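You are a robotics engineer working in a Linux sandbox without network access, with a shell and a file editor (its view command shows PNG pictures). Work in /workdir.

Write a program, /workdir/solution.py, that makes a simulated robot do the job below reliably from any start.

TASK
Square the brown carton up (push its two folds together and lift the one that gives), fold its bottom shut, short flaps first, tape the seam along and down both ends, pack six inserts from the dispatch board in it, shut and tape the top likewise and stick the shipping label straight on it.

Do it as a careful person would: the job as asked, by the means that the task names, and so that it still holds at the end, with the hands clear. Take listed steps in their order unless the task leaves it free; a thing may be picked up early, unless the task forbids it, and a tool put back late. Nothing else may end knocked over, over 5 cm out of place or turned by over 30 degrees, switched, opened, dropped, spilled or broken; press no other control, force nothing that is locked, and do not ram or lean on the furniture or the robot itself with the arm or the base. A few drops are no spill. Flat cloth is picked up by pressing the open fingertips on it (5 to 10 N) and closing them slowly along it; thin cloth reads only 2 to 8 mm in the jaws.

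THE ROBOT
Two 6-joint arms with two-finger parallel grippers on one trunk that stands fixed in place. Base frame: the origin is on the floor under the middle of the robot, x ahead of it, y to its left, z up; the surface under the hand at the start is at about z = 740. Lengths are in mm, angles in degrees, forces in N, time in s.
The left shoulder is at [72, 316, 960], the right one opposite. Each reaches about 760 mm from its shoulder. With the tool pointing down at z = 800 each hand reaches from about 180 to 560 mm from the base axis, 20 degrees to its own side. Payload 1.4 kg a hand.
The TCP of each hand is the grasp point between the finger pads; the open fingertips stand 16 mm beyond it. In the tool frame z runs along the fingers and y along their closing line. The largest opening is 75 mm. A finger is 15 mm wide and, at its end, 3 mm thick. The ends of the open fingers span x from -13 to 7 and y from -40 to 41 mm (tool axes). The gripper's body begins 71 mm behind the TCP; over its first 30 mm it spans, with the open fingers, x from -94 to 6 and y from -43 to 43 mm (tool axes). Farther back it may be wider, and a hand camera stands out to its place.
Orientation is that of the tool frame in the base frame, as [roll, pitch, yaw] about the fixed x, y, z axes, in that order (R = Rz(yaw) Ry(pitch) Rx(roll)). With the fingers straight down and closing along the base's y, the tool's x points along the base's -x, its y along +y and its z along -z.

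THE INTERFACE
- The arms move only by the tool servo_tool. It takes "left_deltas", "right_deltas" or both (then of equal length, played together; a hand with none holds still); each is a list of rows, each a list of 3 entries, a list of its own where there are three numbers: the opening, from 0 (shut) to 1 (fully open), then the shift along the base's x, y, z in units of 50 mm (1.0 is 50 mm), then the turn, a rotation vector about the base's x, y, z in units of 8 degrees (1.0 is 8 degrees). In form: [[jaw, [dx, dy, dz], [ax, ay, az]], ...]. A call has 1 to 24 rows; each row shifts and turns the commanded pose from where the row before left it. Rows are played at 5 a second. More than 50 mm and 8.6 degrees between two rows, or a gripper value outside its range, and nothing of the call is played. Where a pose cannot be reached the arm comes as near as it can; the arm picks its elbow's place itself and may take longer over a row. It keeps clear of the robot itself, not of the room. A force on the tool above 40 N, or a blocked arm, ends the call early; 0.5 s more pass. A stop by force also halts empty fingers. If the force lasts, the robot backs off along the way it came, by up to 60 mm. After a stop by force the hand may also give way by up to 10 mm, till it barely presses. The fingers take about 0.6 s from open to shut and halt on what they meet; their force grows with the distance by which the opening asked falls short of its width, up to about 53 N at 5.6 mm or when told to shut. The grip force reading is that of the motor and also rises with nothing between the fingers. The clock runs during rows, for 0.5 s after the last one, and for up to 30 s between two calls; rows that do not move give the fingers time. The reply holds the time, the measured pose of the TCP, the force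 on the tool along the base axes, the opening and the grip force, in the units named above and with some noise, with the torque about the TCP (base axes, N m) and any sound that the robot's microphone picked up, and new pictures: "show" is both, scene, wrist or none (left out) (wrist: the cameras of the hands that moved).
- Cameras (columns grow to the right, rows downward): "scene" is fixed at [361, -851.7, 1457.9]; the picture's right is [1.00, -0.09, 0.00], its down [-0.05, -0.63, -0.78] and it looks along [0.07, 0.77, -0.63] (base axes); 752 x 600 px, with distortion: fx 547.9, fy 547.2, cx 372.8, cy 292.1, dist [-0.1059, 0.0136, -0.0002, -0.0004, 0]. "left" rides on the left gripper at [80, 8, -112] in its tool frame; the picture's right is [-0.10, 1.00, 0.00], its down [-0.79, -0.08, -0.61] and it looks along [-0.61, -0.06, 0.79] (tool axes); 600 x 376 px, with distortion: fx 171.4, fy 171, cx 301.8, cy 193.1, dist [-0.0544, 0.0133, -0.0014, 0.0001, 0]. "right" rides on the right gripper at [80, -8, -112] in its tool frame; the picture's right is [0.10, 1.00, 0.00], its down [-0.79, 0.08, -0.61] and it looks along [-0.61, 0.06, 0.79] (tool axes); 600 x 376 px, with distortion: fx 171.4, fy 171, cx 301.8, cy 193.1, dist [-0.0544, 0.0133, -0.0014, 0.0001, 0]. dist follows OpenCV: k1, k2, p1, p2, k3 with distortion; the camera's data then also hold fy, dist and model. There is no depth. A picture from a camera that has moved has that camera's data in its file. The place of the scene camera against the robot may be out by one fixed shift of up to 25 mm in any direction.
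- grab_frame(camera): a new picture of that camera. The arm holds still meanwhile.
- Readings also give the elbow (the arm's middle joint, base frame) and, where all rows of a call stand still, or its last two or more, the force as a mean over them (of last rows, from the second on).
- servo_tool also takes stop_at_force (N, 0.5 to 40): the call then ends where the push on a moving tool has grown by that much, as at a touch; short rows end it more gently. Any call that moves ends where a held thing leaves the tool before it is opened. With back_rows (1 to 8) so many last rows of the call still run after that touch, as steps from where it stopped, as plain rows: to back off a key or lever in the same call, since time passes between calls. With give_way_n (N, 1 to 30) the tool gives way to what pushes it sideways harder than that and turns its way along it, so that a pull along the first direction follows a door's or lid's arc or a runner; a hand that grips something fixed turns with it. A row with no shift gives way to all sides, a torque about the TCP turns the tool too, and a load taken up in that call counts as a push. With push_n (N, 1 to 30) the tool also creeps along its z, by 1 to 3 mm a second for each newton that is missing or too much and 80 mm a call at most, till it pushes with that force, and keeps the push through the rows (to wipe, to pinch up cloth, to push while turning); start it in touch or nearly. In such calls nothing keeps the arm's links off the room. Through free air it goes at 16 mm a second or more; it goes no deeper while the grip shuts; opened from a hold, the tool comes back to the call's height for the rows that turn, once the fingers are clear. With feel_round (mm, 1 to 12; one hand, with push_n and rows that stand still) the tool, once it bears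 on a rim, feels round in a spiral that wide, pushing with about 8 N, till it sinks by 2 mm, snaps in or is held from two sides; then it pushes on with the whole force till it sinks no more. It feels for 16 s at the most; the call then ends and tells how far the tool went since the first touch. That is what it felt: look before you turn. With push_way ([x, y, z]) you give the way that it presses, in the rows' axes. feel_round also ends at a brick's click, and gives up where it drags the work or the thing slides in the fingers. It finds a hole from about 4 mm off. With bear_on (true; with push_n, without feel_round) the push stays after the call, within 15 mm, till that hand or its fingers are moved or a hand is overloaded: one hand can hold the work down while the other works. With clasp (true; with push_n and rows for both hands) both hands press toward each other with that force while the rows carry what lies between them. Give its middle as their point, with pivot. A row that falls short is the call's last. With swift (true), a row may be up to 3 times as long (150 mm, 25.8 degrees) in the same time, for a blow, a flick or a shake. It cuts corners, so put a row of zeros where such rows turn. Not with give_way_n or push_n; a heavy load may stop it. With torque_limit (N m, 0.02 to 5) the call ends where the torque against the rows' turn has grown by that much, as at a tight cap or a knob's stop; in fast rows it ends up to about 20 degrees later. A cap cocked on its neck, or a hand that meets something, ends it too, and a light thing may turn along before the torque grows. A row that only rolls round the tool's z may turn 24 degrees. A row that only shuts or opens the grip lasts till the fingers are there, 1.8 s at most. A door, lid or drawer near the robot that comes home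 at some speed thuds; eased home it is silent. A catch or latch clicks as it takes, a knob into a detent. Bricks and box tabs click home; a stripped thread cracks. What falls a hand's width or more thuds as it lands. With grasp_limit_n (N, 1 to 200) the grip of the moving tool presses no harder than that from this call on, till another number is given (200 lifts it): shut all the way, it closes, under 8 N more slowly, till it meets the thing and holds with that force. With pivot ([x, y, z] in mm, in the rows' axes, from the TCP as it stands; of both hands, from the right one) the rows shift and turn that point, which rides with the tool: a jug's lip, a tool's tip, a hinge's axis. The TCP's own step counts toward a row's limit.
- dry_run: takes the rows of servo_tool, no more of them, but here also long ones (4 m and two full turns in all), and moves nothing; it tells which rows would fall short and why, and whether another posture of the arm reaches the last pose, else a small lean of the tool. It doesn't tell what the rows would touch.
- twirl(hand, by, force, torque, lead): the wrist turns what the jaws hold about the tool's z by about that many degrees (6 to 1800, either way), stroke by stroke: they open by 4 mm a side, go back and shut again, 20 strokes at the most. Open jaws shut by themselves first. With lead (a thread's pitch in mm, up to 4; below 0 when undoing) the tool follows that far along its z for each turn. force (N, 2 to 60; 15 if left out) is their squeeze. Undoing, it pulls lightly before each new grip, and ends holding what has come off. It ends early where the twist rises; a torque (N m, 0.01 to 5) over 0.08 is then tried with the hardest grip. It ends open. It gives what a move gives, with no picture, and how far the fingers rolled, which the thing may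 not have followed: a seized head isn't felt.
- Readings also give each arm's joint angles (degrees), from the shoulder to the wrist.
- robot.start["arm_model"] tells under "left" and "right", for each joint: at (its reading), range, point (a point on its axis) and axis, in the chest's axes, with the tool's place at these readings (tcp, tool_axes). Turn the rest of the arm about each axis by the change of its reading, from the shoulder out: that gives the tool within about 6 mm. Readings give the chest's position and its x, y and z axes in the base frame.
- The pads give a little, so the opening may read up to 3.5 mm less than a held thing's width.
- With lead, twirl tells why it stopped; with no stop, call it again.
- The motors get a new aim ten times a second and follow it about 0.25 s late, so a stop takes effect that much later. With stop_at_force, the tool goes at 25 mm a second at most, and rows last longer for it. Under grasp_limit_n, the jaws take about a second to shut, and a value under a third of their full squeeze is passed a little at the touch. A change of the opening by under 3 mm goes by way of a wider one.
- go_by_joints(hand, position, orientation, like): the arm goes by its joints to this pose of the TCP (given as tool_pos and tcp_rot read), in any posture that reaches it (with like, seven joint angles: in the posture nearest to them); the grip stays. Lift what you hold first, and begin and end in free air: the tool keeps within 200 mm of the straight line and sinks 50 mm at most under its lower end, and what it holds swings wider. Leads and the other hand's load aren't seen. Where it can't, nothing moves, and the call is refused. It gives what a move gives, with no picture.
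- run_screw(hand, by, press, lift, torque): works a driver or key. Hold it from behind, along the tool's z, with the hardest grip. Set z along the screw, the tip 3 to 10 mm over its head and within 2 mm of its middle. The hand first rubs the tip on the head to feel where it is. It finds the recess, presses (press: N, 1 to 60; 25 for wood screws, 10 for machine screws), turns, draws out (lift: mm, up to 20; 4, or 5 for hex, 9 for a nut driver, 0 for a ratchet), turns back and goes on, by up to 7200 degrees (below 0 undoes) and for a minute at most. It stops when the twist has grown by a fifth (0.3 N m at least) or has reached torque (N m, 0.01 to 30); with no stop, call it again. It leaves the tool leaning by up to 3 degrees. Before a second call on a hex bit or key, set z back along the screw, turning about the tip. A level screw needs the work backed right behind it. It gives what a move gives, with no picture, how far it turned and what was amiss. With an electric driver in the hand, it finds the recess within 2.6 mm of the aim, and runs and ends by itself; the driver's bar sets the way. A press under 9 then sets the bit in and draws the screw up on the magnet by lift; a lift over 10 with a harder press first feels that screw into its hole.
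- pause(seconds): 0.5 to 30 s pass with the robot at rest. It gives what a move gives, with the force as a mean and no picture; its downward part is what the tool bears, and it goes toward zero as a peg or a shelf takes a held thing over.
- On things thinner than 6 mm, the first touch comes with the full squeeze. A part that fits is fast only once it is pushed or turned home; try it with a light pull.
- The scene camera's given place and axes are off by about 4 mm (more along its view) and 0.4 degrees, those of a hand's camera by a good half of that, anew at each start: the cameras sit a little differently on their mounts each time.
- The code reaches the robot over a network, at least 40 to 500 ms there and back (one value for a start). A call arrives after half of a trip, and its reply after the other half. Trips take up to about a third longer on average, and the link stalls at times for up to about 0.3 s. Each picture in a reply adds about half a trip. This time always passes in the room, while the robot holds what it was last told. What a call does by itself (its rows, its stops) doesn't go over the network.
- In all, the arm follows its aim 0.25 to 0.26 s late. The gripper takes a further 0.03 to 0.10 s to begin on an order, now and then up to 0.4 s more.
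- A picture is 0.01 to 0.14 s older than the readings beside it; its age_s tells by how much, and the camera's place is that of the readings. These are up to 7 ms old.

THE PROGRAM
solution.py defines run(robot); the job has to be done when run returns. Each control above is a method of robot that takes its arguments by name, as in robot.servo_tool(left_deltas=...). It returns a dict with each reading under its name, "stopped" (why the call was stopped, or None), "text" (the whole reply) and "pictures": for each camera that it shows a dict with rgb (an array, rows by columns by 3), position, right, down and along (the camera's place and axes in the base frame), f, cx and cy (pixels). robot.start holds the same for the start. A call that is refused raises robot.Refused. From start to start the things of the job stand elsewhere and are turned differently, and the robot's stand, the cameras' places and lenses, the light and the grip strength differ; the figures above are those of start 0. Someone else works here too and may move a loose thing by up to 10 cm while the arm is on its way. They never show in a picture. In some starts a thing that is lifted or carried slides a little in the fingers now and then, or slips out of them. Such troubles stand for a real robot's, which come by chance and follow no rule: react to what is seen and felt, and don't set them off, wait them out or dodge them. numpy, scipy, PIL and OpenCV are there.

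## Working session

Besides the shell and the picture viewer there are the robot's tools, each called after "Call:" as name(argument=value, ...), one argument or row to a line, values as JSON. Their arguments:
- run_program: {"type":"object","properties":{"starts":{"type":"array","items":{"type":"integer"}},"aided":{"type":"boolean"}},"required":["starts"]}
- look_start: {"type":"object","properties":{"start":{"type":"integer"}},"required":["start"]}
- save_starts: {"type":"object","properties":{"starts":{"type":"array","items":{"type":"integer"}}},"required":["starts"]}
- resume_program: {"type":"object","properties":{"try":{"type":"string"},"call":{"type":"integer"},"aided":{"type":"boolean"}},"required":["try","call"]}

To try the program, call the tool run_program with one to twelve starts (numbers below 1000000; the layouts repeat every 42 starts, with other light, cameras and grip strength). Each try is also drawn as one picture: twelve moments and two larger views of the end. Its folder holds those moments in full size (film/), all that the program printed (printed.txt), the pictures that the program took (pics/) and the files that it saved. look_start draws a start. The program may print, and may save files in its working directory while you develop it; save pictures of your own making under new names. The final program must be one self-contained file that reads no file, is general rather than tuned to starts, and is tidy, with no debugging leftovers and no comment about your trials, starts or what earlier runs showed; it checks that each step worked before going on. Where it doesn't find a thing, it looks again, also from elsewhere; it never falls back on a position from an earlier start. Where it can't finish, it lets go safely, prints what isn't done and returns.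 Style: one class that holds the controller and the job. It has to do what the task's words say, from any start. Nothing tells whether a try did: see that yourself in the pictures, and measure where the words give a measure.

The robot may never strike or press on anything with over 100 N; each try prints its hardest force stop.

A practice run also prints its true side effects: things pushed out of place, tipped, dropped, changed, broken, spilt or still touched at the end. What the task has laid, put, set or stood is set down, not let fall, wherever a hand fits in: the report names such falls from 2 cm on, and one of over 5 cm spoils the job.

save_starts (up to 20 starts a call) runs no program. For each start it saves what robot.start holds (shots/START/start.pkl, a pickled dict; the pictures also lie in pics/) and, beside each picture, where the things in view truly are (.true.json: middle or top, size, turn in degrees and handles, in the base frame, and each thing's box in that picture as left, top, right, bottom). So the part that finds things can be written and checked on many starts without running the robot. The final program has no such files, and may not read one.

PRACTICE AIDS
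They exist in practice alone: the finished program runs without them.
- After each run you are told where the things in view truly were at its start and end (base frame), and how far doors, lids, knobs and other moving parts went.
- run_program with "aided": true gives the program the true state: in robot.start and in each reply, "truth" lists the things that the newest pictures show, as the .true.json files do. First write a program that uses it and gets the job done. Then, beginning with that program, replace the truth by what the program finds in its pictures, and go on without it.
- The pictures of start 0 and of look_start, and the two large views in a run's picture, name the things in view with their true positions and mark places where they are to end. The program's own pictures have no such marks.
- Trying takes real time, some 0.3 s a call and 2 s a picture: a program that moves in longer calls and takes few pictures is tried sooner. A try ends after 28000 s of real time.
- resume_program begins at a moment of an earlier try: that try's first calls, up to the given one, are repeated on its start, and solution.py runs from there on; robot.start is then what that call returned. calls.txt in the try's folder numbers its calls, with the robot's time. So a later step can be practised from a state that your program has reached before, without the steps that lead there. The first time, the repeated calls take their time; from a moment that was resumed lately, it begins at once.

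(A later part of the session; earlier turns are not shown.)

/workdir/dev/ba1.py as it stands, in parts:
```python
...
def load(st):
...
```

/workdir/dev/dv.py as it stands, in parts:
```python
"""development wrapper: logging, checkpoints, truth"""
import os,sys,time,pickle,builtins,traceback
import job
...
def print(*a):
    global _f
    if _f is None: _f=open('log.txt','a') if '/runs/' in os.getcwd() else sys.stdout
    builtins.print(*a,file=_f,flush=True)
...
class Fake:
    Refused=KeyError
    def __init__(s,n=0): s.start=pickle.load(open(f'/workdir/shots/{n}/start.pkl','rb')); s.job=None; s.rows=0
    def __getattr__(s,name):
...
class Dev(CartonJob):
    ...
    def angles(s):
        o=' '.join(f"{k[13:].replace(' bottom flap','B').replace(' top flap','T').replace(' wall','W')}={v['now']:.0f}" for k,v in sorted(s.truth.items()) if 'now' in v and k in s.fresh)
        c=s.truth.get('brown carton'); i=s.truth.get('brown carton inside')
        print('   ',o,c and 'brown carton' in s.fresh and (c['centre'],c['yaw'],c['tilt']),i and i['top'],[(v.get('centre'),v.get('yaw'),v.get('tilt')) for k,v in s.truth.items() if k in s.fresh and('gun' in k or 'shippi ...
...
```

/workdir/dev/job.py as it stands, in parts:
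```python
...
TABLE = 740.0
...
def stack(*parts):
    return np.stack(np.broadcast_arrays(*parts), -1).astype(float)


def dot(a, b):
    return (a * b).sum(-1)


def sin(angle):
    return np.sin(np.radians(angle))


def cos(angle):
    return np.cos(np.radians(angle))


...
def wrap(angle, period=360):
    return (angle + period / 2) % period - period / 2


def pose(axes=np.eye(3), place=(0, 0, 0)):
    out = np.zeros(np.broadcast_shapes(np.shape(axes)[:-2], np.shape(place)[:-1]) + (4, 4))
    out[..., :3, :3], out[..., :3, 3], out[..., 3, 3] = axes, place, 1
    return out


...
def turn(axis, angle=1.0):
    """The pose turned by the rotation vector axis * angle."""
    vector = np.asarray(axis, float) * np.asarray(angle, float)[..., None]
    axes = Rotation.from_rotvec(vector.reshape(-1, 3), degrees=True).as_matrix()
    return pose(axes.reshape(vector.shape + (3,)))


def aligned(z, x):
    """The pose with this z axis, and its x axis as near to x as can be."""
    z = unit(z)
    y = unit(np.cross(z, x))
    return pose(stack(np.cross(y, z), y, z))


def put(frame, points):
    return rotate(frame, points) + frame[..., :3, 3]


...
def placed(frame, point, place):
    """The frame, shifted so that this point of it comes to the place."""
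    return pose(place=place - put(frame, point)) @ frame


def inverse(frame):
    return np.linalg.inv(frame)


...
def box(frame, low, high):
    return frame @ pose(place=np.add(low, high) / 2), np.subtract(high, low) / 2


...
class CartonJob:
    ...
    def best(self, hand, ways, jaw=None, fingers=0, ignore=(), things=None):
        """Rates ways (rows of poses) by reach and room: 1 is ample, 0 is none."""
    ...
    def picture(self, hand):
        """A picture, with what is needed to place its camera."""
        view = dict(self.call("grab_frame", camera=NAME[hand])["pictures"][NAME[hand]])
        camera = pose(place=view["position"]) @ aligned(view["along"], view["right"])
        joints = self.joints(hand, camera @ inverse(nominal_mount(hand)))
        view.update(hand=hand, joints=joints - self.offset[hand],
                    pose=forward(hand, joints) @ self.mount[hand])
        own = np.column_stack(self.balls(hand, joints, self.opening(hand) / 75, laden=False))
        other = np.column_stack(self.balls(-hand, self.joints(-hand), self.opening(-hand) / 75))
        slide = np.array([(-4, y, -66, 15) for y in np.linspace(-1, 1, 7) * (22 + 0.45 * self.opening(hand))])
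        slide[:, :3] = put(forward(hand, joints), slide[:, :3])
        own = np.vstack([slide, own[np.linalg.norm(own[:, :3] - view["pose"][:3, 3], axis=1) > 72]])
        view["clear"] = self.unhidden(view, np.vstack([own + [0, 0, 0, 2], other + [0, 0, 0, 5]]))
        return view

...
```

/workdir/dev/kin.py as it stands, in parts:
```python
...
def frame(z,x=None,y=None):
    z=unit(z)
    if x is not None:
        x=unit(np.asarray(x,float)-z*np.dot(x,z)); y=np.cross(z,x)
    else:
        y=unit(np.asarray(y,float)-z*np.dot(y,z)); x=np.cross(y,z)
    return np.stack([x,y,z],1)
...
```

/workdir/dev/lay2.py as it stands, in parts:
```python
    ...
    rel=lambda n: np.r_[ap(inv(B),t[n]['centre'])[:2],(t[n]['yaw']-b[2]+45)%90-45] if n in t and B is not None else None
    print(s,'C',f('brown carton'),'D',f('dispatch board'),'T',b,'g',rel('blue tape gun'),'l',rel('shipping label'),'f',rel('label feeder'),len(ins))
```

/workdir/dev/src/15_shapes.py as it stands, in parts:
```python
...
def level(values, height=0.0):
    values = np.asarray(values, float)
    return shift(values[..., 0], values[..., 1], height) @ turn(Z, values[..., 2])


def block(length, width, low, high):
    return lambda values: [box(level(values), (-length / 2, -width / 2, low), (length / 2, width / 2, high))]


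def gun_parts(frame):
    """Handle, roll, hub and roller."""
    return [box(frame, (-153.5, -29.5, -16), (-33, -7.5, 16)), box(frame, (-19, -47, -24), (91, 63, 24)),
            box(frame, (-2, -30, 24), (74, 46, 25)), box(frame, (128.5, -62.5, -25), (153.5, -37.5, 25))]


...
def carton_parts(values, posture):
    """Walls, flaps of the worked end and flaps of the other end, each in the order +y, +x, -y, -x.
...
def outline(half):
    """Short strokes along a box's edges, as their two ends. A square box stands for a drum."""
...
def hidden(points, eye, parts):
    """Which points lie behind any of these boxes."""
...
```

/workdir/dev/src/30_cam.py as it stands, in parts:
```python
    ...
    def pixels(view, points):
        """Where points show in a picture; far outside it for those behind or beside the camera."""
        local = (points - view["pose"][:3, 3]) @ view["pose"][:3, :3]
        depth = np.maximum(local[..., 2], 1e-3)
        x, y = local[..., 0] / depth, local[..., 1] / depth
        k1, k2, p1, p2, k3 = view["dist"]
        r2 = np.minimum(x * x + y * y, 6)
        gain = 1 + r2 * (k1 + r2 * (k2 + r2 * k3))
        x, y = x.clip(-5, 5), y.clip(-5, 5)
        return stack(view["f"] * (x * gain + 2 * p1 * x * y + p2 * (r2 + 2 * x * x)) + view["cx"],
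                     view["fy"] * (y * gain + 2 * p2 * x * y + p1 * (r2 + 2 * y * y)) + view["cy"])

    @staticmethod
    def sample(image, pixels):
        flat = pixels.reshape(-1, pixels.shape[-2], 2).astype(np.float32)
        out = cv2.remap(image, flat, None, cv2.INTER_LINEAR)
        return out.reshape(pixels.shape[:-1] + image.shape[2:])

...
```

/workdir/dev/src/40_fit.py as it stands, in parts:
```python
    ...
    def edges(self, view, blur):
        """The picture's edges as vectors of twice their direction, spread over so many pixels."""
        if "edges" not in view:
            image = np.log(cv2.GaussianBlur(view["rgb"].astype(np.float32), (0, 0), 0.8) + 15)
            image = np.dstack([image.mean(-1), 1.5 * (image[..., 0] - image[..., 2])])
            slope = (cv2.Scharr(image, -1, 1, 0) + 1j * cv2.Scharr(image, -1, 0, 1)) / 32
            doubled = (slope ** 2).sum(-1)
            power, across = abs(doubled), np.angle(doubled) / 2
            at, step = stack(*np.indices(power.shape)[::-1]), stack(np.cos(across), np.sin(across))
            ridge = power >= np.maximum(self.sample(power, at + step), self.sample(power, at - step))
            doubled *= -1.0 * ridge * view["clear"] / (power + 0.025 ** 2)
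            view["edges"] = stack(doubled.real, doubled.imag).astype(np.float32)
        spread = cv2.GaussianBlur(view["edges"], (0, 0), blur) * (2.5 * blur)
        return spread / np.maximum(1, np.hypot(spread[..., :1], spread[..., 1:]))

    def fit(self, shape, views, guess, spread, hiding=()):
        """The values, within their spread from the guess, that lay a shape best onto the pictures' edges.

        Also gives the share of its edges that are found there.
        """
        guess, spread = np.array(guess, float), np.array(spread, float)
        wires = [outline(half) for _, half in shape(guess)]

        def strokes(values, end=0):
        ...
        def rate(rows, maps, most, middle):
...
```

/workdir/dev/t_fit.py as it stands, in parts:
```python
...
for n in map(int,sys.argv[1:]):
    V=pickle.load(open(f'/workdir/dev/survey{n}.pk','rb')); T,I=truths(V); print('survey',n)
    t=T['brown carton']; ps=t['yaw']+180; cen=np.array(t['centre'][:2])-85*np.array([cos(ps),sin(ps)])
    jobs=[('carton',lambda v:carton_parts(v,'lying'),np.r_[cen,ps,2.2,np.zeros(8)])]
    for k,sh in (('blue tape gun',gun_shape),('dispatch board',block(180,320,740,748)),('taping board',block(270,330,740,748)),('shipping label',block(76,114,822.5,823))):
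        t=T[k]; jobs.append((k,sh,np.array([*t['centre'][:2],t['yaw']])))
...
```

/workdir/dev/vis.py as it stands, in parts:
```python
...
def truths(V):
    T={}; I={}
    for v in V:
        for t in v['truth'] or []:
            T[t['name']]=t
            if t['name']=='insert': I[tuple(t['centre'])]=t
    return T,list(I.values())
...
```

View /tmp/m.png

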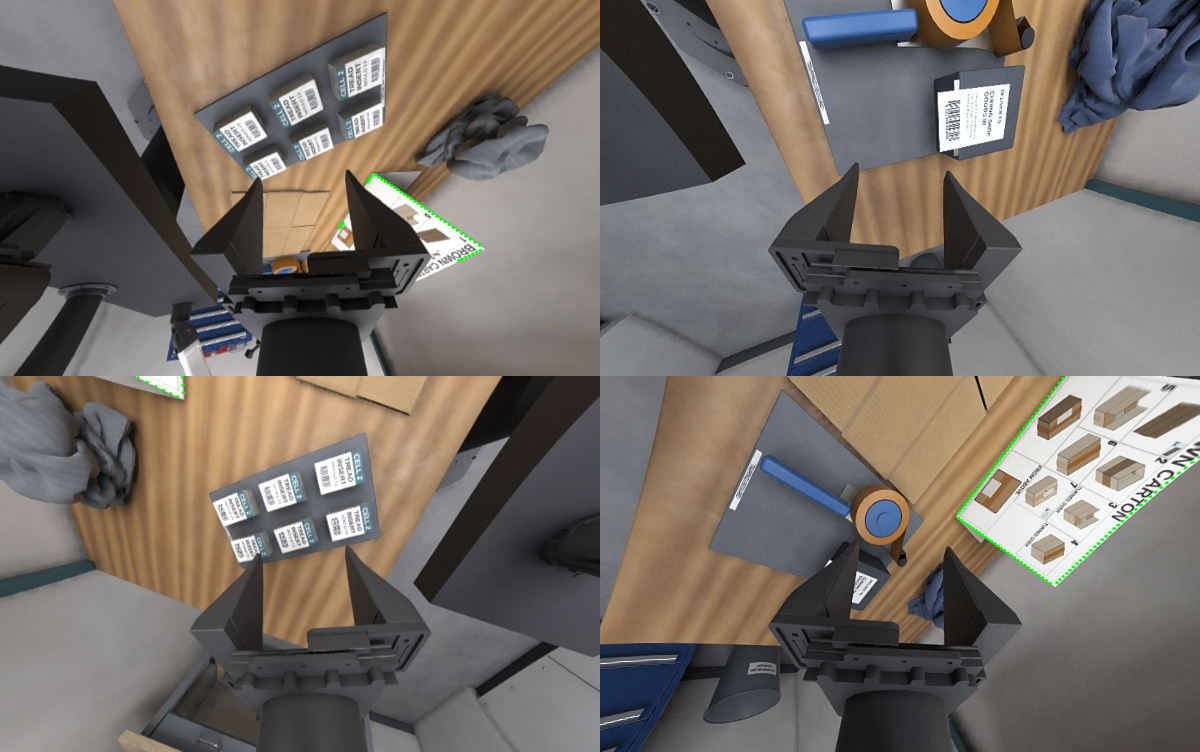

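```bash
cd /workdir && python3 - <<'E'
import re
p='dev/src/40_fit.py'; s=open(p).read()
a=s.index('    def fit(')
s=s[:a]+'''    def rate(self, shape, rows, views, maps, hiding, most=None):
        """For rows of values, the share of a shape's edges that the pictures show there.

        What is hidden is judged from the first row.
        """
        parts = shape(rows)
        first = [(frame[0], half) for frame, half in parts]
        wires = [outline(half) for _, half in parts]
        points = np.vstack([put(frame, wire[0]) for (frame, _), wire in zip(first, wires)])
        part = np.repeat(range(len(parts)), [wire.shape[1] for wire in wires])
        wires = np.concatenate(wires, 1).astype(np.float32)
        frames = np.stack([frame[:, :3] for frame, _ in parts], 1).astype(np.float32)
        scores, total = np.zeros(len(rows)), 20
        for view, edges in zip(views, maps):
            seen = ~hidden(points, view["pose"][:3, 3], [*first, *hiding])
            if len(rows) < 400:
                seen &= self.sample(view["clear"], self.pixels(view, points)) > 0
            seen = np.sort(self.random.permutation(np.flatnonzero(seen))[:most])
            total += len(seen)
            for chunk in np.array_split(np.arange(len(rows)), 1 + len(rows) // 500) if len(seen) else ():
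                start, end = self.pixels(view, np.concatenate(
                    [wires[:, None, seen[part[seen] == i]] @ np.swapaxes(frames[chunk, i, :, :3], 1, 2)
                     + frames[chunk, None, i, :, 3] for i in np.unique(part[seen])], 2))
                (x, y), (a, b) = np.moveaxis(end - start, -1, 0), np.moveaxis(self.sample(edges, start), -1, 0)
                scores[chunk] += ((a * (x * x - y * y) + b * 2 * x * y) / (x * x + y * y + 0.02)).clip(0).sum(1)
        return scores / total

    def fit(self, shape, views, guess, spread, hiding=()):
        """The values, within their spread from the guess, that lay a shape best onto the edges; and how well."""
        guess, spread = np.array(guess, float), np.array(spread, float)
        corners = np.stack([put(frame, sign * half) for sign in (1, -1) for frame, half
                            in shape(guess + np.eye(len(guess) + 1, len(guess), -1))], 1)
        grain = np.minimum(1.5 / np.linalg.norm(corners[1:] - corners[0], axis=-1).max(1).clip(0.01), spread)
        count = int(np.clip(np.prod(np.maximum(spread / (4 * grain + 1e-9), 1)) * 2, 300, 30000))
        rows = np.vstack([guess, guess + spread * self.random.uniform(-1, 1, (count, len(guess)))])
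        for blur in (6, 4, 2.6, 1.7, 1.2):
            maps = [self.edges(view, blur) for view in views]
            for _ in range(3):
                scores = self.rate(shape, rows, views, maps, hiding, 50 if len(rows) > 400 else 200)
                elite = rows[np.argsort(-scores)[:int(8 * blur)]]
                noise = self.random.normal(0, 0.4 * blur * grain, (200, len(guess)))
                noise *= self.random.random(noise.shape) < 3 / np.count_nonzero(spread)
                rows = np.vstack([elite, elite[self.random.integers(len(elite), size=200)] + noise])
                rows = rows.clip(guess - spread, guess + spread)
        return elite.mean(0), self.rate(shape, elite.mean(0)[None], views, maps, hiding)[0]

    def showing(self, views, place, radius, count):
        """The pictures that show the surroundings of a place best."""
        ring = stack(place[0] + radius * cos(np.arange(0, 360, 30)), place[1] + radius * sin(np.arange(0, 360, 30)), 770)

        def worth(view):
            sight = view["pose"][:3, 3] - ring
            return np.mean(self.sample(view["clear"], self.pixels(view, ring)) * sight[:, 2] / dot(sight, sight))

        return sorted(views, key=worth)[-count:]

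    def survey(self, views):
        """Finds everything on the bench."""
        def find(shape, guess, spread):
            rough = self.fit(shape, self.showing(views, guess, 1.2 * max(spread[:2]), 10), guess, spread)[0]
            near = np.minimum(spread, np.r_[10, 10, 3, spread[3:]])
            return self.fit(shape, self.showing(views, rough, 80, 8), rough, near)

        out = {}
        out["table"] = find(table_shape, (280, 0, 0), (140, 0, 10))
        out["leaflet"] = find(leaflet_shape, (720, 0, 0), (150, 200, 10))
        out["taping board"] = find(block(270, 330, 740, 748), (450, -420, -90), (170, 170, 25))
        out["dispatch board"] = find(block(180, 320, 740, 748), (450, 350, 0), (170, 200, 90))
        out["carton"] = find(lambda v: carton_parts(v, "lying"), np.r_[450, -50, 90, 2.2, np.zeros(8)], np.r_[170, 170, 90, np.zeros(9)])
        board = out["taping board"][0]
        out["gun"] = find(gun_shape, board + [0, 60, 90], (110, 110, 30))
        out["feeder"] = find(block(120, 118, 748, 823), board + [70, -60, 0], (110, 110, 20))
        out["label"] = find(block(76, 114, 822, 823), out["feeder"][0] + [-25, 0, 0], (30, 30, 10))
        board = out["dispatch board"][0]
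        for i, (x, y) in enumerate(itertools.product((-41, 41), (-102, 0, 102))):
            out[f"insert {i}"] = find(block(48, 72, 748, 782), np.r_[put(level(board), (x, y, 0))[:2], board[2]], (25, 25, 15))
        return out
'''
open(p,'w').write(s)
p='dev/src/15_shapes.py'; s=open(p).read()
s=s.replace('''def gun_parts''','''def table_shape(values):
    return [box(level(values), (0, -800, 700), (1000, 800, TABLE))]


def leaflet_shape(values):
    return [box(level(values, TABLE + 2) @ turn(Y, -60), (0, -210, -1), (297, 210, 1))]


def gun_parts''')
open(p,'w').write(s)
p='dev/src/30_cam.py'; s=open(p).read()
s=s.replace('''        local = (points - view["pose"][:3, 3]) @ view["pose"][:3, :3]
        depth = np.maximum(local[..., 2], 1e-3)
        x, y = local[..., 0] / depth, local[..., 1] / depth
        k1, k2, p1, p2, k3 = view["dist"]
        r2 = np.minimum(x * x + y * y, 6)
        gain = 1 + r2 * (k1 + r2 * (k2 + r2 * k3))
        x, y = x.clip(-5, 5), y.clip(-5, 5)
        return stack(view["f"] * (x * gain + 2 * p1 * x * y + p2 * (r2 + 2 * x * x)) + view["cx"],
                     view["fy"] * (y * gain + 2 * p2 * x * y + p1 * (r2 + 2 * y * y)) + view["cy"])
''','''        world = inverse(view["pose"]).astype(np.float32)
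        x, y, depth = world[:3, :3] @ points.reshape(-1, 3).T.astype(np.float32) + world[:3, 3:]
        depth = np.maximum(depth, 1e-3)
        x, y = (x / depth).clip(-5, 5), (y / depth).clip(-5, 5)
        k1, k2, p1, p2, k3, fx, fy, cx, cy = map(float, [*view["dist"], *(view[k] for k in ("f", "fy", "cx", "cy"))])
        r2 = np.minimum(x * x + y * y, 6)
        gain = 1 + r2 * (k1 + r2 * (k2 + r2 * k3)) + 2 * (p1 * y + p2 * x)
        return np.stack([fx * (x * gain + p2 * r2) + cx, fy * (y * gain + p1 * r2) + cy],
                        -1).reshape(points.shape[:-1] + (2,))
''')
open(p,'w').write(s)
E
cat > dev/t_sur.py <<'E'
from vis import *
c=Dev(Fake(0))
def gauge(A,B):
    A,B=np.array(A),np.array(B); a,b=A-A.mean(0),B-B.mean(0)
    th=np.degrees(np.arctan2((a[:,0]*b[:,1]-a[:,1]*b[:,0]).sum(),(a*b).sum()))
    return placed(turn(Z,th),np.r_[A.mean(0),0],np.r_[B.mean(0),0]),th
for n in map(int,sys.argv[1:]):
    V=pickle.load(open(f'/workdir/dev/survey{n}.pk','rb')); T,I=truths(V); t0=time.time()
    o=c.survey(V); print('survey',n,round(time.time()-t0),'s')
    G,th=gauge([T[k]['centre'][:2] for k in('dispatch board','taping board','shipping label')],[o[k][0][:2] for k in('dispatch board','taping board','label')])
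    def tr(t): return np.r_[put(G,np.array(t['centre'],float))[:2],t['yaw']+th]
    c0=tr(T['brown carton']); c0[2]+=180; c0[:2]-=85*np.array([cos(c0[2]),sin(c0[2])])
    true={'carton':c0,'gun':tr(T['blue tape gun']),'feeder':tr(T['label feeder']),'label':tr(T['shipping label']),'dispatch board':tr(T['dispatch board']),'taping board':tr(T['taping board'])}
    L=''
    for k,(v,s) in o.items():
        if 'insert' in k: true[k]=min(map(tr,I),key=lambda t:np.linalg.norm(t[:2]-v[:2]))
        d=v[:3]-true.get(k,0)
        if k in true: d[2]=wrap(d[2],180)
        L+=f'{k[:4]}{d}{s:.2f} '
    print(re.sub(r' +',' ',L))
E
sed -i 's/^import os,sys/import re,os,sys/' dev/dv.py; bash dev/build; cd dev; python3 t_sur.py 6 1 2 3 4 5
```

```text
survey 6 15 s
tabl[245.1 0. -1.8]0.37 leaf[695. -40. 6.5]0.67 tapi[ 1.3 -0.6 0.2]0.44 disp[-0.1 -0.2 0. ]0.58 cart[ 2. -1.6 0.5]0.45 gun[0.1 0.9 0.1]0.57 feed[-6.2 1.5 -0.7]0.34 labe[-1.2 0.9 0.3]0.71 inse[ 0.1 -0.1 0.1]0.65 inse[-0.2 -0.4 -0. ]0.62 inse[-0.5 -0.7 0.4]0.58 inse[ 0. -0. -0.4]0.68 inse[-0.7 -0.4 -0.2]0.60 inse[-1.3 -1.6 0.3]0.55 
survey 1 15 s
tabl[283.6 0. 1.6]0.35 leaf[749.1 -53.3 0.1]0.63 tapi[ 1.1 -0.3 0.1]0.56 disp[-0.1 0.7 0.1]0.69 cart[-89.6 -1.1 0.9]0.43 gun[1.4 1.1 0.1]0.62 feed[-4.5 0.8 -1.4]0.42 labe[-1. -0.4 -0.2]0.71 inse[-2.1 -0.3 0.5]0.55 inse[-1.7 0.6 -0.4]0.57 inse[-1.6 0.6 0.1]0.60 inse[-1.6 -0. 0.9]0.56 inse[-1. 1. -0.4]0.53 inse[-0.7 1.1 0.2]0.61 
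survey 2 15 s
tabl[174.9 0. 1.6]0.29 leaf[652.3 -81. 5.1]0.70 tapi[-0.4 -0.3 -0.3]0.58 disp[ 0. 0.9 -0.1]0.70 cart[-1.4 1.2 -0.5]0.49 gun[2.2 1.9 0.2]0.64 feed[-4. 1.3 0.8]0.38 labe[ 0.3 -0.6 -0.3]0.69 inse[ 0.5 0.5 -0.2]0.55 inse[0.9 0.3 0. ]0.60 inse[ 1.9 1.6 -0.3]0.63 inse[ 0.9 -0.3 -0.4]0.57 inse[ 1.1 0.1 -0.4]0.62 inse[ 2.7 0.5 -0.3]0.58 
survey 3 15 s
tabl[283.8 0. -2.4]0.21 leaf[680.2 36.5 1.6]0.71 tapi[-0.2 0.9 -0.1]0.54 disp[ 0. -1.6 0.4]0.64 cart[-0.5 -0.1 -0.5]0.59 gun[0.6 2.4 0. ]0.63 feed[ 9.7 -0. -0.1]0.43 labe[ 0.2 0.7 -0.1]0.69 inse[-0.4 -1.8 -0. ]0.68 inse[-0.4 -2.3 0.6]0.64 inse[-1.2 -3.1 0.4]0.59 inse[-0.1 -1.7 0.6]0.68 inse[-0.9 -2.1 0.4]0.64 inse[-1.8 -2. 0.4]0.64 
survey 4 15 s
tabl[332.1 0. -0.4]0.34 leaf[750.1 83.6 -2.2]0.68 tapi[-28.7 -1.6 0.7]0.43 disp[ 2.5 -0.6 1.6]0.61 cart[14.2 -2.1 1.8]0.53 gun[24.3 3.1 2.5]0.60 feed[36.8 3.2 1.4]0.41 labe[26.2 2.2 2. ]0.59 inse[ 5.7 -0.4 1.3]0.67 inse[ 3.4 -2. 1.6]0.67 inse[ 0.7 -3.1 2. ]0.63 inse[4.6 1.7 1.7]0.61 inse[ 2.3 -0.2 1.1]0.62 inse[-0.3 -1.1 1.5]0.62 
survey 5 15 s
tabl[228.4 0. 0.4]0.43 leaf[707.2 86.9 -4.1]0.68 tapi[ 4.6 99. 2.8]0.49 disp[ -12.4 -200.2 67.5]0.46 cart[-11.9 105. 2.4]0.54 gun[ 2.7 100.8 2.7]0.62 feed[ 1.9 101.6 3. ]0.40 labe[ 7.7 101.2 2.6]0.71 inse[-144. -42.3 66. ]0.26 inse[-58.2 -31.5 66.1]0.21 inse[ 41.2 -24.7 67.3]0.18 inse[-145.3 -142.2 65.9]0.19 inse[ -49.4 -130.3 67.7]0.13 inse[ 48.9 -128. 62.3]0.13 
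```

```bash
cd /workdir && python3 - <<'E'
p='dev/src/40_fit.py'; s=open(p).read()
s=s.replace('''        return spread / np.maximum(1, np.hypot(spread[..., :1], spread[..., 1:]))
''','''        spread /= np.maximum(1, np.hypot(spread[..., :1], spread[..., 1:]))
        return np.dstack([spread, view["clear"]])
''').replace("spread over so many pixels.\"\"\"","spread over so many pixels; and its mask.\"\"\"")
a=s.index('    def rate('); b=s.index('    def showing(')
s=s[:a]+'''    def rate(self, shape, rows, views, maps, hiding, most=None):
        """For rows of values, the share of a shape's edges that the pictures show there.

        What the shape hides of itself is judged from the first row.
        """
        parts = shape(rows)
        first = [(frame[0], half) for frame, half in parts]
        wires = [outline(half) for _, half in parts]
        points = np.vstack([put(frame, wire[0]) for (frame, _), wire in zip(first, wires)])
        owner = np.repeat(range(len(parts)), [wire.shape[1] for wire in wires])
        wires = np.concatenate(wires, 1).astype(np.float32)
        frames = np.stack([frame[:, :3] for frame, _ in parts], 1).astype(np.float32)
        scores, total = np.zeros(len(rows)), np.full(len(rows), 10.0)
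        for view, edges in zip(views, maps):
            seen = np.flatnonzero(~hidden(points, view["pose"][:3, 3], [*first, *hiding]))
            seen = np.sort(self.random.permutation(seen)[:most])
            for chunk in np.array_split(np.arange(len(rows)), 1 + len(rows) // 500) if len(seen) else ():
                start, end = self.pixels(view, np.concatenate(
                    [wires[:, None, seen[owner[seen] == i]] @ np.swapaxes(frames[chunk, i, :, :3], 1, 2)
                     + frames[chunk, None, i, :, 3] for i in np.unique(owner[seen])], 2))
                (x, y), (a, b, clear) = np.moveaxis(end - start, -1, 0), np.moveaxis(self.sample(edges, start), -1, 0)
                scores[chunk] += ((a * (x * x - y * y) + b * 2 * x * y) / (x * x + y * y + 0.02)).clip(0).sum(1)
                total[chunk] += (0.2 + 0.8 * clear).sum(1)
        return scores / total

    def fit(self, shape, views, guess, spread, hiding=()):
        """The values, within their spread from the guess, that lay a shape best onto the edges; and how well.

        Rival candidates are improved by random steps, in ever sharper pictures, while the worst drop out.
        """
        guess, spread = np.array(guess, float), np.array(spread, float)
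        corners = np.stack([put(frame, sign * half) for sign in (1, -1) for frame, half
                            in shape(guess + np.eye(len(guess) + 1, len(guess), -1))], 1)
        grain = np.minimum(1.5 / np.linalg.norm(corners[1:] - corners[0], axis=-1).max(1).clip(0.01), spread) + 1e-9
        count = int(np.clip(2 * np.prod(np.maximum(spread / (4 * grain), 1)), 300, 30000))
        rows = np.vstack([guess, guess + spread * self.random.uniform(-1, 1, (count, len(guess)))])
        rivals = min(32, 4 + count // 300)
        for blur in (6, 4, 2.6, 1.7, 1.2):
            maps = [self.edges(view, blur) for view in views]
            for _ in range(3):
                rows = rows[np.argsort(-self.rate(shape, rows, views, maps, hiding, 70 if rivals > 8 else 200))]
                elite = []
                while len(elite) < rivals and len(rows):
                    near = (abs(rows - rows[0]) < 2 * blur * grain).all(1)
                    elite.append(np.resize(rows[near], (6, len(guess))))
                    rows = rows[~near]
                parents = np.repeat(np.vstack(elite), max(6, 36 // len(elite)), 0)
                noise = self.random.normal(0, 0.5 * blur * grain, parents.shape)
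                noise *= self.random.random(noise.shape) < 3 / np.count_nonzero(spread)
                rows = np.vstack([*elite, parents + noise]).clip(guess - spread, guess + spread)
            rivals = rivals // 2 + 1 if blur > 2 else 1
        best = elite[0].mean(0)
        return best, self.rate(shape, best[None], views, maps, hiding)[0]

'''+s[b:]
s=s.replace('''        out["feeder"] = find(block(120, 118, 748, 823), board + [70, -60, 0], (110, 110, 20))
        out["label"] = find(block(76, 114, 822, 823), out["feeder"][0] + [-25, 0, 0], (30, 30, 10))
''','''        out["label"] = find(block(76, 114, 822, 823), board + [45, -60, 0], (110, 110, 20))
''').replace("find(table_shape,","find(block(1, 1000, TABLE - 2, TABLE),")
open(p,'w').write(s)
E
sed -i "s/'feeder':tr(T\['label feeder'\]),//" dev/t_sur.py; bash dev/build; cd dev; (python3 t_sur.py 6 1 2 > /tmp/a.txt &  python3 t_sur.py 3 4 5 >/tmp/b.txt; wait); cat /tmp/a.txt /tmp/b.txt
```

```text
survey 6 52 s
tabl[244.3 0. -1.8]0.59 leaf[695. -39.5 6.5]0.57 tapi[ 1.2 -0.6 0.2]0.43 disp[-0.1 -0.2 0. ]0.57 cart[ 2.1 -1.5 0.6]0.43 gun[0.2 0.8 0.1]0.57 labe[-1.2 0.9 0.3]0.70 inse[ 0. -0.2 -0.1]0.66 inse[-0.2 -0.3 0.3]0.63 inse[-0.7 -0.7 0.5]0.59 inse[-0.1 0. -0.3]0.69 inse[-0.6 -0.3 -0.1]0.62 inse[-1.2 -1.6 0.3]0.57 
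survey 1 47 s
tabl[281.4 0. 1.4]0.63 leaf[749. -53.3 0.1]0.57 tapi[ 1.2 -0.3 0.1]0.54 disp[-0.1 0.7 0.1]0.68 cart[-1. -0.8 -0.3]0.54 gun[ 1.4 1. -0. ]0.62 labe[-1.1 -0.4 -0. ]0.70 inse[-2.1 -0.3 0.2]0.57 inse[-1.6 0.5 -0.3]0.58 inse[-1.5 0.5 -0.1]0.62 inse[-1.6 0.1 0.6]0.56 inse[-0.9 0.9 -0.8]0.54 inse[-0.7 1.1 0.1]0.62 
survey 2 40 s
tabl[174.7 0. 1.6]0.56 leaf[652.3 -80.9 5.2]0.64 tapi[-0.4 -0.4 -0.4]0.52 disp[ 0.1 0.9 -0.1]0.67 cart[-1.2 1.1 -0.6]0.47 gun[2.2 2. 0.1]0.60 labe[ 0.4 -0.5 -0.2]0.57 inse[ 0.3 0.5 -0.3]0.56 inse[ 0.9 0.3 -0.1]0.61 inse[ 1.7 1.8 -0.3]0.65 inse[ 0.8 -0.3 -0.5]0.59 inse[ 1.1 0.5 -0.3]0.64 inse[ 2.4 0.7 -0.5]0.60 
survey 3 48 s
tabl[197.1 0. -0.9]0.57 leaf[680.2 36.6 1.6]0.65 tapi[-0.2 0.9 -0.1]0.51 disp[ 0. -1.6 0.4]0.64 cart[-0.6 0. -0.5]0.58 gun[0.6 2.4 0. ]0.63 labe[0.2 0.7 0. ]0.69 inse[-0.4 -1.6 -0. ]0.70 inse[-0.3 -2.1 0.8]0.66 inse[-1.1 -3. 0.6]0.61 inse[ 0.1 -1.6 0.6]0.70 inse[-0.8 -2. 0.4]0.65 inse[-1.9 -1.9 0.3]0.66 
survey 4 46 s
tabl[329.1 0. 0.2]0.63 leaf[750.1 83.7 -2.2]0.59 tapi[0.8 1.1 0.7]0.52 disp[-0. -1.5 -0.1]0.59 cart[-0.8 -1.7 0.2]0.51 gun[1.3 2.5 0.8]0.59 labe[-0.7 0.4 0.3]0.59 inse[ 0.1 -2.4 -0.3]0.67 inse[-0. -2. -0.3]0.69 inse[-0.3 -1.2 0.3]0.65 inse[ 0.4 -2.2 0.1]0.62 inse[ 0.5 -1.9 -0.3]0.64 inse[ 0.2 -0.9 -0.1]0.64 
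survey 5 41 s
tabl[228.2 0. 0.4]0.65 leaf[707.3 86.6 -4. ]0.57 tapi[-0.1 -2.3 0.1]0.46 disp[ 0.1 4.8 -0.1]0.60 cart[-0. 1.1 -0.2]0.53 gun[ 1.2 -0. 0.1]0.61 labe[-0. -2.5 0. ]0.71 inse[0.6 3.1 0.1]0.68 inse[1. 3.5 0.4]0.67 inse[1.1 4.3 0. ]0.66 inse[ 0.4 2.9 -0.2]0.63 inse[ 0.9 3.8 -0. ]0.64 inse[ 1.2 4.7 -0.2]0.57 
```

```bash
cd /workdir && cat runs/006_start0/log.txt runs/006_start0/printed.txt 2>/dev/null | cut -c1-230 | sed -n '5,36p'; cat runs/007_start0/log.txt runs/007_start0/printed.txt 2>/dev/null| cut -c1-200 | head -40
```

```text
[8] down t=12.1 | l p[426.6 178.4 753.9] e[4.6 2.2 8.8] a1.4 F[-0.3  1.   3. ] o0.0 | r p[ 396.3 -273.2  762.8] e[ 7.3  5.  15. ] a1.9 F[-1.  1.  6.] o0.0  
    backB=0 backW=178 frontB=0 leftB=0 leftT=0 leftW=2 rightB=-0 rightW=2 ([429.0, 29.0, 742.0], -92.0, 0) [384.0, 30.0, 828.0]
[12] up t=15.2 | l p[426.7 178.6 753.8] e[4.7 2.4 2.7] a1.4 F[0.4 0.9 2.2] o0.0 | r p[ 396.2 -273.2  763. ] e[7.2 5.  7.2] a1.9 F[0.2 1.1 4.8] o0.0  
[13] in t=16.8 | l p[425.7 175.4 754.3] e[3.7 5.2 3.2] a1.0 F[1.3 0.8 1. ] o0.0 | r p[ 395.8 -272.2  762.7] e[ 6.8 -1.   6.9] a1.5 F[ 0.8 -0.6  1.3] o0.0  
    backB=0 backW=178 frontB=0 leftB=0 leftT=0 leftW=2 rightB=-0 rightT=-0 rightW=2 ([429.0, 29.0, 742.0], -92.0, 0) [384.0, 30.0, 828.0]
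[15] in t=18.7 | l p[425.9 169.7 754.2] e[3.9 5.5 3.1] a0.9 F[1.8 0.9 0.9] o0.0 | r p[ 394.  -265.4  762.1] e[ 5.  -1.2  6.3] a1.3 F[ 0.9 -0.5  1.3] o0.0  
    backB=0 backW=178 frontB=0 leftB=0 leftT=0 leftW=2 rightB=-0 rightT=-0 rightW=2 ([429.0, 29.0, 742.0], -92.0, 0) [384.0, 30.0, 828.0]
[17] in t=20.7 | l p[425.4 162.8 754.1] e[3.4 4.6 3. ] a0.9 F[1.6 0.9 0.6] o0.0 | r p[ 393.2 -260.7  761.8] e[ 4.2 -3.5  6. ] a0.9 F[ 0.1 -2.   1.7] o0.0  
    backB=0 backW=178 frontB=0 leftB=0 leftT=0 leftW=2 rightB=-0 rightT=-0 rightW=2 ([430.0, 32.0, 742.0], -92.0, 0) [385.0, 33.0, 828.0]
[19] in t=22.6 | l p[425.9 162.4 753.7] e[ 3.9 10.2  2.6] a0.9 F[0.7 2.8 0.6] o0.0 | r p[ 392.8 -259.9  761.2] e[ 3.8 -9.7  5.4] a1.1 F[ 0.  -2.8  1.5] o0.0  
    backB=0 backW=178 frontB=0 leftB=0 leftT=0 leftW=2 rightB=-0 rightT=-0 rightW=2 ([430.0, 32.0, 742.0], -92.0, 0) [385.0, 33.0, 829.0]
== checkpoint pressed call 23 t 22.6 real 62
[24] arc8 t=26.2 | l p[426.1 162.3 753.4] e[ 4.1 10.1  2.3] a1.1 F[0.9 3.7 2. ] o0.0 | r p[ 382.5 -259.1  766.3] e[ -6.5 -10.5 -13.2] a2.2 F[ 1.1 -3.4 -3.1] o0.0  
    backB=0 backW=178 frontB=0 leftB=0 leftT=0 leftW=2 rightB=-0 rightT=-0 rightW=2 ([429.0, 31.0, 743.0], -94.0, 0) [384.0, 35.0, 829.0]
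[27] arc16 t=29.0 | l p[426.2 162.3 753.4] e[ 4.2 10.1  2.3] a1.1 F[1.1 3.8 2.8] o0.0 | r p[ 379.9 -257.4  788.8] e[ -9.1 -13.8 -13.9] a2.9 F[-0.1 -3.1 -3. ] o0.0  
    backB=0 backW=178 frontB=0 leftB=0 leftT=0 leftW=2 rightB=-0 rightT=-0 rightW=2 ([428.0, 31.0, 749.0], -94.0, 4) [384.0, 40.0, 836.0]
[30] arc30 t=32.4 | l p[426.2 162.3 753.4] e[ 4.2 10.1  2.3] a1.2 F[1.1 3.8 2.3] o0.0 | r p[ 380.  -250.8  827.5] e[ -9.  -23.3 -13.3] a4.7 F[-0.1 -5.9 -2. ] o0.0  
    backB=0 backW=178 frontB=0 leftB=0 leftT=0 leftW=2 rightB=-0 rightT=-0 rightW=2 ([428.0, 32.0, 760.0], -95.0, 9) [384.0, 49.0, 846.0]
[33] arc45 t=35.8 | l p[426.2 162.4 753.3] e[ 4.2 10.2  2.2] a1.2 F[1.1 3.9 2.5] o0.0 | r p[ 377.7 -240.1  865.6] e[-11.3 -39.7 -10.5] a8.1 F[-0.6 -9.3 -0.9] o0.0  
    backB=0 backW=176 frontB=0 leftB=0 leftT=0 leftW=4 rightB=-0 rightT=-0 rightW=4 ([427.0, 34.0, 769.0], -95.0, 13) [384.0, 58.0, 854.0]
[36] arc60 t=39.2 | l p[426.2 162.4 753.3] e[ 4.2 10.2  2.2] a1.2 F[0.9 4.1 2.5] o0.0 | r p[ 384.  -192.7  893.2] e[ -5.  -27.5  -9.9] a6.0 F[-0.5 -4.8  0.1] o0.0  
    backB=0 backW=128 frontB=0 leftB=0 leftT=0 leftW=52 rightB=-0 rightT=-0 rightW=52 ([427.0, 31.0, 742.0], -95.0, 0) [383.0, 34.0, 829.0]
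[39] arc75 t=42.6 | l p[426.2 162.4 753.3] e[ 4.2 10.2  2.2] a1.2 F[0.9 3.6 2.9] o0.0 | r p[ 387.3 -139.9  921. ] e[ -1.7 -15.7   0.9] a2.7 F[-4.7 -4.3 -0.8] o0.0  
    backB=0 backW=107 frontB=0 leftB=0 leftT=0 leftW=73 rightB=-0 rightT=-0 rightW=73 ([427.0, 30.0, 743.0], -95.0, 0) [383.0, 33.0, 829.0]
[42] arc90 t=46.1 | l p[426.2 162.4 753.4] e[ 4.2 10.2  2.3] a1.2 F[0.4 3.9 3. ] o0.0 | r p[390.  -94.  929.1] e[  1.  -13.8   3.3] a2.1 F[-5.1 -4.5 -1.2] o0.0  
    backB=0 backW=91 frontB=0 leftB=0 leftT=0 leftW=89 rightB=-0 rightT=-0 rightW=89 ([426.0, 30.0, 743.0], -95.0, 1) [382.0, 33.0, 830.0]
== checkpoint up call 44 t 46.1 real 124
[45] back t=49.9 | l p[426.2 162.3 753.4] e[ 4.2 10.1  2.3] a1.2 F[0.5 3.8 2.8] o0.0 | r p[ 391.1 -142.2  927.6] e[ 2.1 -2.  -8.2] a2.0 F[4.7 1.8 0.7] o0.0  
    backB=0 backW=108 frontB=0 leftB=0 leftT=0 leftW=72 rightB=-0 rightT=-0 rightW=72 ([427.0, 30.0, 745.0], -95.0, 1) [384.0, 35.0, 832.0]
[48] back t=55.0 | l p[425.3 159.4 753.5] e[3.3 7.2 2.4] a1.1 F[0.4 1.9 2.5] o0.0 | r p[ 387.4 -239.1  963.7] e[ -1.6   1.1 -12.1] a2.2 F[ 0.2  1.1 -2.1] o0.0  
    backB=0 backW=152 frontB=0 frontT=0 leftB=0 leftT=0 leftW=28 rightB=-0 rightT=-0 rightW=72 ([428.0, 27.0, 742.0], -94.0, 0) [383.0, 31.0, 828.0]
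[45] slid t=50.3 | l p[415.   48.5 751.7] e[-7.  16.3 -1.4] a2.7 F[-4.3  4.9  1. ] o0.0 | r p[ 387.5 -203.4  928.7] e[-1.5 -3.2  2.9] a2.0 F[3.9 0.8 3.9] o0.0  
    backB=0 backW=87 frontB=0 frontT=0 leftB=0 leftT=0 leftW=93 rightB=-0 rightT=-0 rightW=93 ([426.0, 30.0, 743.0], -95.0, 1) [373.0, -86.0, 830.0]
[47] nest t=53.1 | l p[425.6  40.7 750.4] e[ 3.6  4.6 -0.8] a3.4 F[0.8 0.2 0.9] o0.0 | r p[ 409.  -193.2  931.9] e[ 0.  -6.5  6.5] a3.1 F[-0.1 -1.5  1.4] o49.5  
    backB=0 backT=0 backW=83 frontB=0 frontT=0 leftB=0 leftT=0 leftW=97 rightB=-0 rightT=-0 rightW=97 ([424.0, -100.0, 749.0], -93.0, 3) [384.0, -96.0, 838.0]
[51] arc100 t=56.4 | l p[425.5  39.7 750.5] e[ 3.5  3.6 -0.7] a2.8 F[-0.1  1.5  0.1] o0.0 | r p[ 411.1 -166.9  923. ] e[ 2.1 -9.7  8.1] a2.3 F[ 0.1 -2.1  3.2] o49.5  
    backB=0 backT=0 backW=74 frontB=0 frontT=0 leftB=0 leftT=0 leftW=106 rightB=-0 rightT=-0 rightW=106 ([425.0, -100.0, 748.0], -93.0, 2) [384.0, -96.0, 838.0]
[53] arc110 t=58.5 | l p[425.9  40.5 750.6] e[ 3.9  4.4 -0.6] a2.8 F[ 0.1  1.5 -0.3] o0.0 | r p[ 412.  -138.   916.8] e[ 3.  -9.4  9.6] a1.9 F[-1.1 -1.6  1.8] o49.5  
    backB=0 backT=0 backW=63 frontB=0 frontT=0 leftB=0 leftT=0 leftW=117 rightB=-0 rightT=-0 rightW=117 ([424.0, -98.0, 750.0], -93.0, 3) [384.0, -96.0, 838.0]
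[55] arc118 t=60.5 | l p[428.8  44.8 750.7] e[ 6.8  8.7 -0.5] a2.8 F[0.7 2.7 0.9] o0.0 | r p[ 408.6 -122.5  905.5] e[ -0.4 -15.6   8. ] a2.0 F[-0.5 -4.9  2. ] o49.8  
    backB=0 backT=0 backW=56 frontB=0 frontT=0 leftB=0 leftT=0 leftW=124 rightB=-0 rightT=-0 rightW=124 ([424.0, -97.0, 749.0], -95.0, 2) [384.0, -96.0, 838.0]
== checkpoint nest call 56 t 60.5 real 35
[57] press t=62.4 | l p[429.2  44.5 751.3] e[7.2 8.4 0.1] a2.9 F[1.4 2.3 0.3] o0.0 | r p[ 408.3 -116.7  892.5] e[-0.7 -9.8 12. ] a1.7 F[-0.2 -2.4  4.3] o49.5  
    backB=0 backT=0 backW=48 frontB=0 frontT=1 leftB=0 leftT=0 leftW=132 rightB=-0 rightT=-0 rightW=132 ([425.0, -104.0, 750.0], -96.0, 4) [380.0, -106.0, 837.0]
[60] left away t=67.3 | l p[363.3 281.9 902.6] e[ 1.3 -4.2 -8.6] a2.5 F[-0.1  0.3 -1.6] o0.0 | r p[ 411.7 -112.4  891.7] e[ 2.7 -5.5 11.2] a1.6 F[-0.4 -1.4  2.7] o49.5  
    backB=0 backT=0 backW=52 frontB=0 frontT=1 leftB=0 leftT=0 leftW=128 rightB=-0 rightT=-0 rightW=128 ([428.0, -99.0, 742.0], -95.0, 0) [383.0, -95.0, 828.0]
[63] arc130 t=70.3 | l p[360.  282.3 904.5] e[-2.  -3.8 -6.7] a2.3 F[-0.7  0.7 -1.9] o0.0 | r p[411.6 -81.4 880.6] e[ 2.6 -4.  14.9] a1.4 F[-1.  -2.4  2.7] o49.5  
    backB=0 backT=0 backW=45 frontB=0 frontT=1 leftB=0 leftT=0 leftW=128 rightB=-0 rightT=-0 rightW=135 ([427.0, -81.0, 742.0], -96.0, 0) [382.0, -77.0, 828.0]
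[66] released t=74.9 | l p[360.4 282.5 904.9] e[-1.6 -3.6 -6.3] a2.1 F[-0.2 -0.8 -2.6] o0.0 | r p[ 407.8 -256.8  948.2] e[-1.2  1.7 -1.3] a0.8 F[-4.   1.3 -2.1] o49.5  
    backB=0 backT=0 backW=92 frontB=0 frontT=1 leftB=0 leftT=0 leftW=128 rightB=-0 rightT=-0 rightW=88 ([428.0, -82.0, 742.0], -95.0, 0) [383.0, -78.0, 828.0]
== checkpoint rel130 call 68 t 74.9 real 66
[70] arc145 t=83.3 | l p[360.7 282.9 905.4] e[-1.3 -3.2 -5.8] a1.9 F[ 0.3  0.3 -2. ] o0.0 | r p[419.2 -47.5 870. ] e[10.2 -0.1 37. ] a4.5 F[-2.2 -5.5 11.6] o49.2  
    backB=0 backT=0 backW=45 frontB=0 frontT=1 leftB=0 leftT=0 leftW=128 rightB=-0 rightT=-0 rightW=135 ([433.0, -37.0, 742.0], -95.0, 0) [389.0, -33.0, 828.0]
[73] released t=88.5 | l p[360.9 283.  906. ] e[-1.1 -3.1 -5.2] a1.8 F[ 0.3 -0.4 -1.5] o0.0 | r p[ 408.9 -253.7  948.6] e[-0.1  4.8 -0.9] a1.2 F[-2.9  1.8 -2.3] o49.5  
    backB=0 backT=0 backW=88 frontB=0 frontT=1 leftB=0 leftT=0 leftW=128 rightB=-0 rightT=-0 rightW=92 ([430.0, -52.0, 742.0], -94.0, 0) [386.0, -49.0, 828.0]
== checkpoint rel145 call 75 t 88.5 real 92
[77] arc160 t=97.9 | l p[361.2 283.3 906.5] e[-0.8 -2.8 -4.7] a1.7 F[ 1.   0.6 -1.8] o0.0 | r p[425.6 -17.1 864.3] e[16.6  9.9 70.7] a9.4 F[-4.4 -7.9 20.2] o48.6  
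    backB=0 backT=0 backW=45 frontB=0 frontT=1 leftB=0 leftT=0 leftW=135 rightB=-0 rightT=-0 rightW=135 ([442.0, 1.0, 742.0], -95.0, 0) [397.0, 5.0, 828.0]
[80] released t=103.5 | l p[361.4 283.4 906.8] e[-0.6 -2.7 -4.4] a1.6 F[ 0.8  0.1 -1.7] o0.0 | r p[ 408.  -254.   948.4] e[-1.   4.5 -1.1] a0.7 F[-3.1  1.4 -1.2] o49.5  
    backB=0 backT=0 backW=45 frontB=0 frontT=1 leftB=0 leftT=0 leftW=94 rightB=-0 rightT=-0 rightW=94 ([436.0, -30.0, 742.0], -92.0, 0) [391.0, -28.0, 828.0]
== checkpoint rel160 call 82 t 103.5 real 120
```

```bash
cd /workdir && cat > dev/mklay.py <<'E'
from vis import *
import json,glob
c=Dev(Fake(0)); L={}
for n in range(42):
    st=pickle.load(open(f'/workdir/shots/{n}/start.pkl','rb')); T={}; I={}
    for f in glob.glob(f'/workdir/shots/{n}/**/*.true.json',recursive=True):
        j=json.load(open(f))
        for t in (j if isinstance(j,list) else j.get('things',j)):
            T[t['name']]=t
            if t['name']=='insert': I[tuple(t['centre'])]=t
    v=dict(st['pictures']['scene']); v['pose']=pose(place=v['position'])@aligned(v['along'],v['right']); v['clear']=np.ones(v['rgb'].shape[:2],np.uint8)
    def tr(t): return np.r_[t['centre'][:2],t['yaw']].astype(float)
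    o={k:tr(T[t]) for k,t in (('dispatch board','dispatch board'),('taping board','taping board'),('gun','blue tape gun'),('label','shipping label'),('carton','brown carton')) if t in T}
    o['inserts']=[tr(t) for t in I.values()]
    k=o['carton']; k[2]+=180; k[:2]-=85*np.array([cos(k[2]),sin(k[2])])
    b,s=c.fit(block(270,330,740,748),[v],o['taping board'],(35,35,0)); d=b-o['taping board']
    tb,s1=c.fit(block(1,1000,738,740),[v],(270,0,0),(110,0,6)); lf,s2=c.fit(leaflet_shape,[v],(tb[0]+450,0,0),(80,150,8))
    o['table']=tb-[d[0],0,0]; o['leaflet']=lf-d; L[n]=o
    print(n,re.sub(' +',' ',f"{k} {o['table']} {o['leaflet']} {s1:.2f} {s2:.2f} {len(I)} {len(o)}"))
pickle.dump(L,open('/workdir/dev/layouts.pk','wb'))
E
cd dev; timeout 570 python3 mklay.py
```

```text
Traceback (most recent call last):
  File "/workdir/dev/mklay.py", line 16, in <module>
    b,s=c.fit(block(270,330,740,748),[v],o['taping board'],(35,35,0)); d=b-o['taping board']
                                         ~^^^^^^^^^^^^^^^^
KeyError: 'taping board'
```

```bash
cd /workdir/dev && cat lay2.py | head -30; python3 - <<'E'
import json,glob
for n in range(42):
    T=set(); I=set()
    for f in glob.glob(f'/workdir/shots/{n}/**/*.true.json',recursive=True):
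        j=json.load(open(f))
        for t in (j if isinstance(j,list) else j.get('things',j)):
            T.add(t['name']); 
            if t['name']=='insert': I.add(tuple(t['centre']))
    print(n,len(I),[k[:6] for k in('dispatch board','taping board','blue tape gun','shipping label','label feeder','brown carton') if k not in T],end='; ')
E
```

```text
import pickle,json,glob,numpy as np
from kin import *
np.set_printoptions(precision=0,suppress=True,linewidth=200)
def truth(s):
    S=pickle.load(open(f'/workdir/shots/{s}/start.pkl','rb')); t={}; ins={}
    for f in glob.glob(f'/workdir/shots/{s}/pics/*.true.json'):
        j=json.load(open(f)); j=j if isinstance(j,list) else j.get('things',j)
        for e in j:
            if e['name']=='insert': ins[tuple(e['centre'])]=e
            else: t[e['name']]=e
    return S,t,list(ins.values())
if __name__=='__main__':
  for s in range(42):
    S,t,ins=truth(s)
    f=lambda n:(np.r_[t[n]['centre'][:2],t[n]['yaw']] if n in t else None)
    if s==0: print(list(t), t['brown carton'])
    b=f('taping board'); B=T(rot(Z,b[2]+90),[b[0],b[1],0]) if b is not None else None
    rel=lambda n: np.r_[ap(inv(B),t[n]['centre'])[:2],(t[n]['yaw']-b[2]+45)%90-45] if n in t and B is not None else None
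    print(s,'C',f('brown carton'),'D',f('dispatch board'),'T',b,'g',rel('blue tape gun'),'l',rel('shipping label'),'f',rel('label feeder'),len(ins))
0 6 ['dispat', 'taping', 'blue t', 'label ']; 1 6 ['taping', 'blue t', 'label ', 'brown ']; 2 6 ['taping', 'blue t', 'label ']; 3 6 ['taping', 'blue t', 'label ']; 4 6 ['dispat', 'taping', 'blue t', 'label ']; 5 6 ['taping', 'blue t', 'label ', 'brown ']; 6 6 ['dispat', 'taping', 'blue t', 'label ', 'brown ']; 7 6 ['taping', 'blue t', 'label ']; 8 6 ['taping', 'blue t', 'label ', 'brown ']; 9 6 ['taping', 'blue t', 'label ']; 10 6 ['taping', 'blue t', 'label ', 'brown ']; 11 6 ['taping', 'blue t', 'label ', 'brown ']; 12 6 ['taping', 'blue t', 'label ']; 13 6 ['taping', 'label ']; 14 6 ['dispat', 'taping', 'blue t', 'label ']; 15 6 ['dispat', 'taping', 'blue t', 'label ']; 16 6 ['taping', 'blue t', 'label ']; 17 6 ['dispat', 'taping', 'blue t', 'label ']; 18 6 ['taping', 'blue t', 'label ']; 19 6 ['dispat', 'taping', 'blue t', 'label ']; 20 6 ['dispat', 'taping', 'blue t', 'label ']; 21 6 ['taping', 'blue t', 'label ', 'brown ']; 22 6 ['dispat', 'taping', 'blue t', 'label ']; 23 6 ['dispat', 'taping', 'blue t', 'label ']; 24 6 ['taping', 'blue t', 'label ']; 25 6 ['dispat', 'taping', 'blue t', 'label ']; 26 6 ['taping', 'blue t', 'label ', 'brown ']; 27 6 ['taping', 'blue t', 'label ']; 28 6 ['taping', 'blue t', 'label ']; 29 6 ['dispat', 'taping', 'blue t', 'label ']; 30 6 ['dispat', 'taping', 'blue t', 'label ']; 31 6 ['taping', 'blue t', 'label ']; 32 6 ['taping', 'blue t', 'label ', 'brown ']; 33 6 ['taping', 'blue t', 'label ']; 34 6 ['dispat', 'taping', 'blue t', 'label ', 'brown ']; 35 6 ['taping', 'blue t', 'label ']; 36 6 ['dispat', 'taping', 'blue t', 'label ']; 37 6 ['dispat', 'taping', 'blue t', 'label ']; 38 6 ['taping',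 'blue t', 'label ']; 39 6 ['taping', 'blue t', 'label ', 'brown ']; 40 6 ['dispat', 'taping', 'blue t', 'label ']; 41 6 ['taping', 'blue t', 'label ']; 
```

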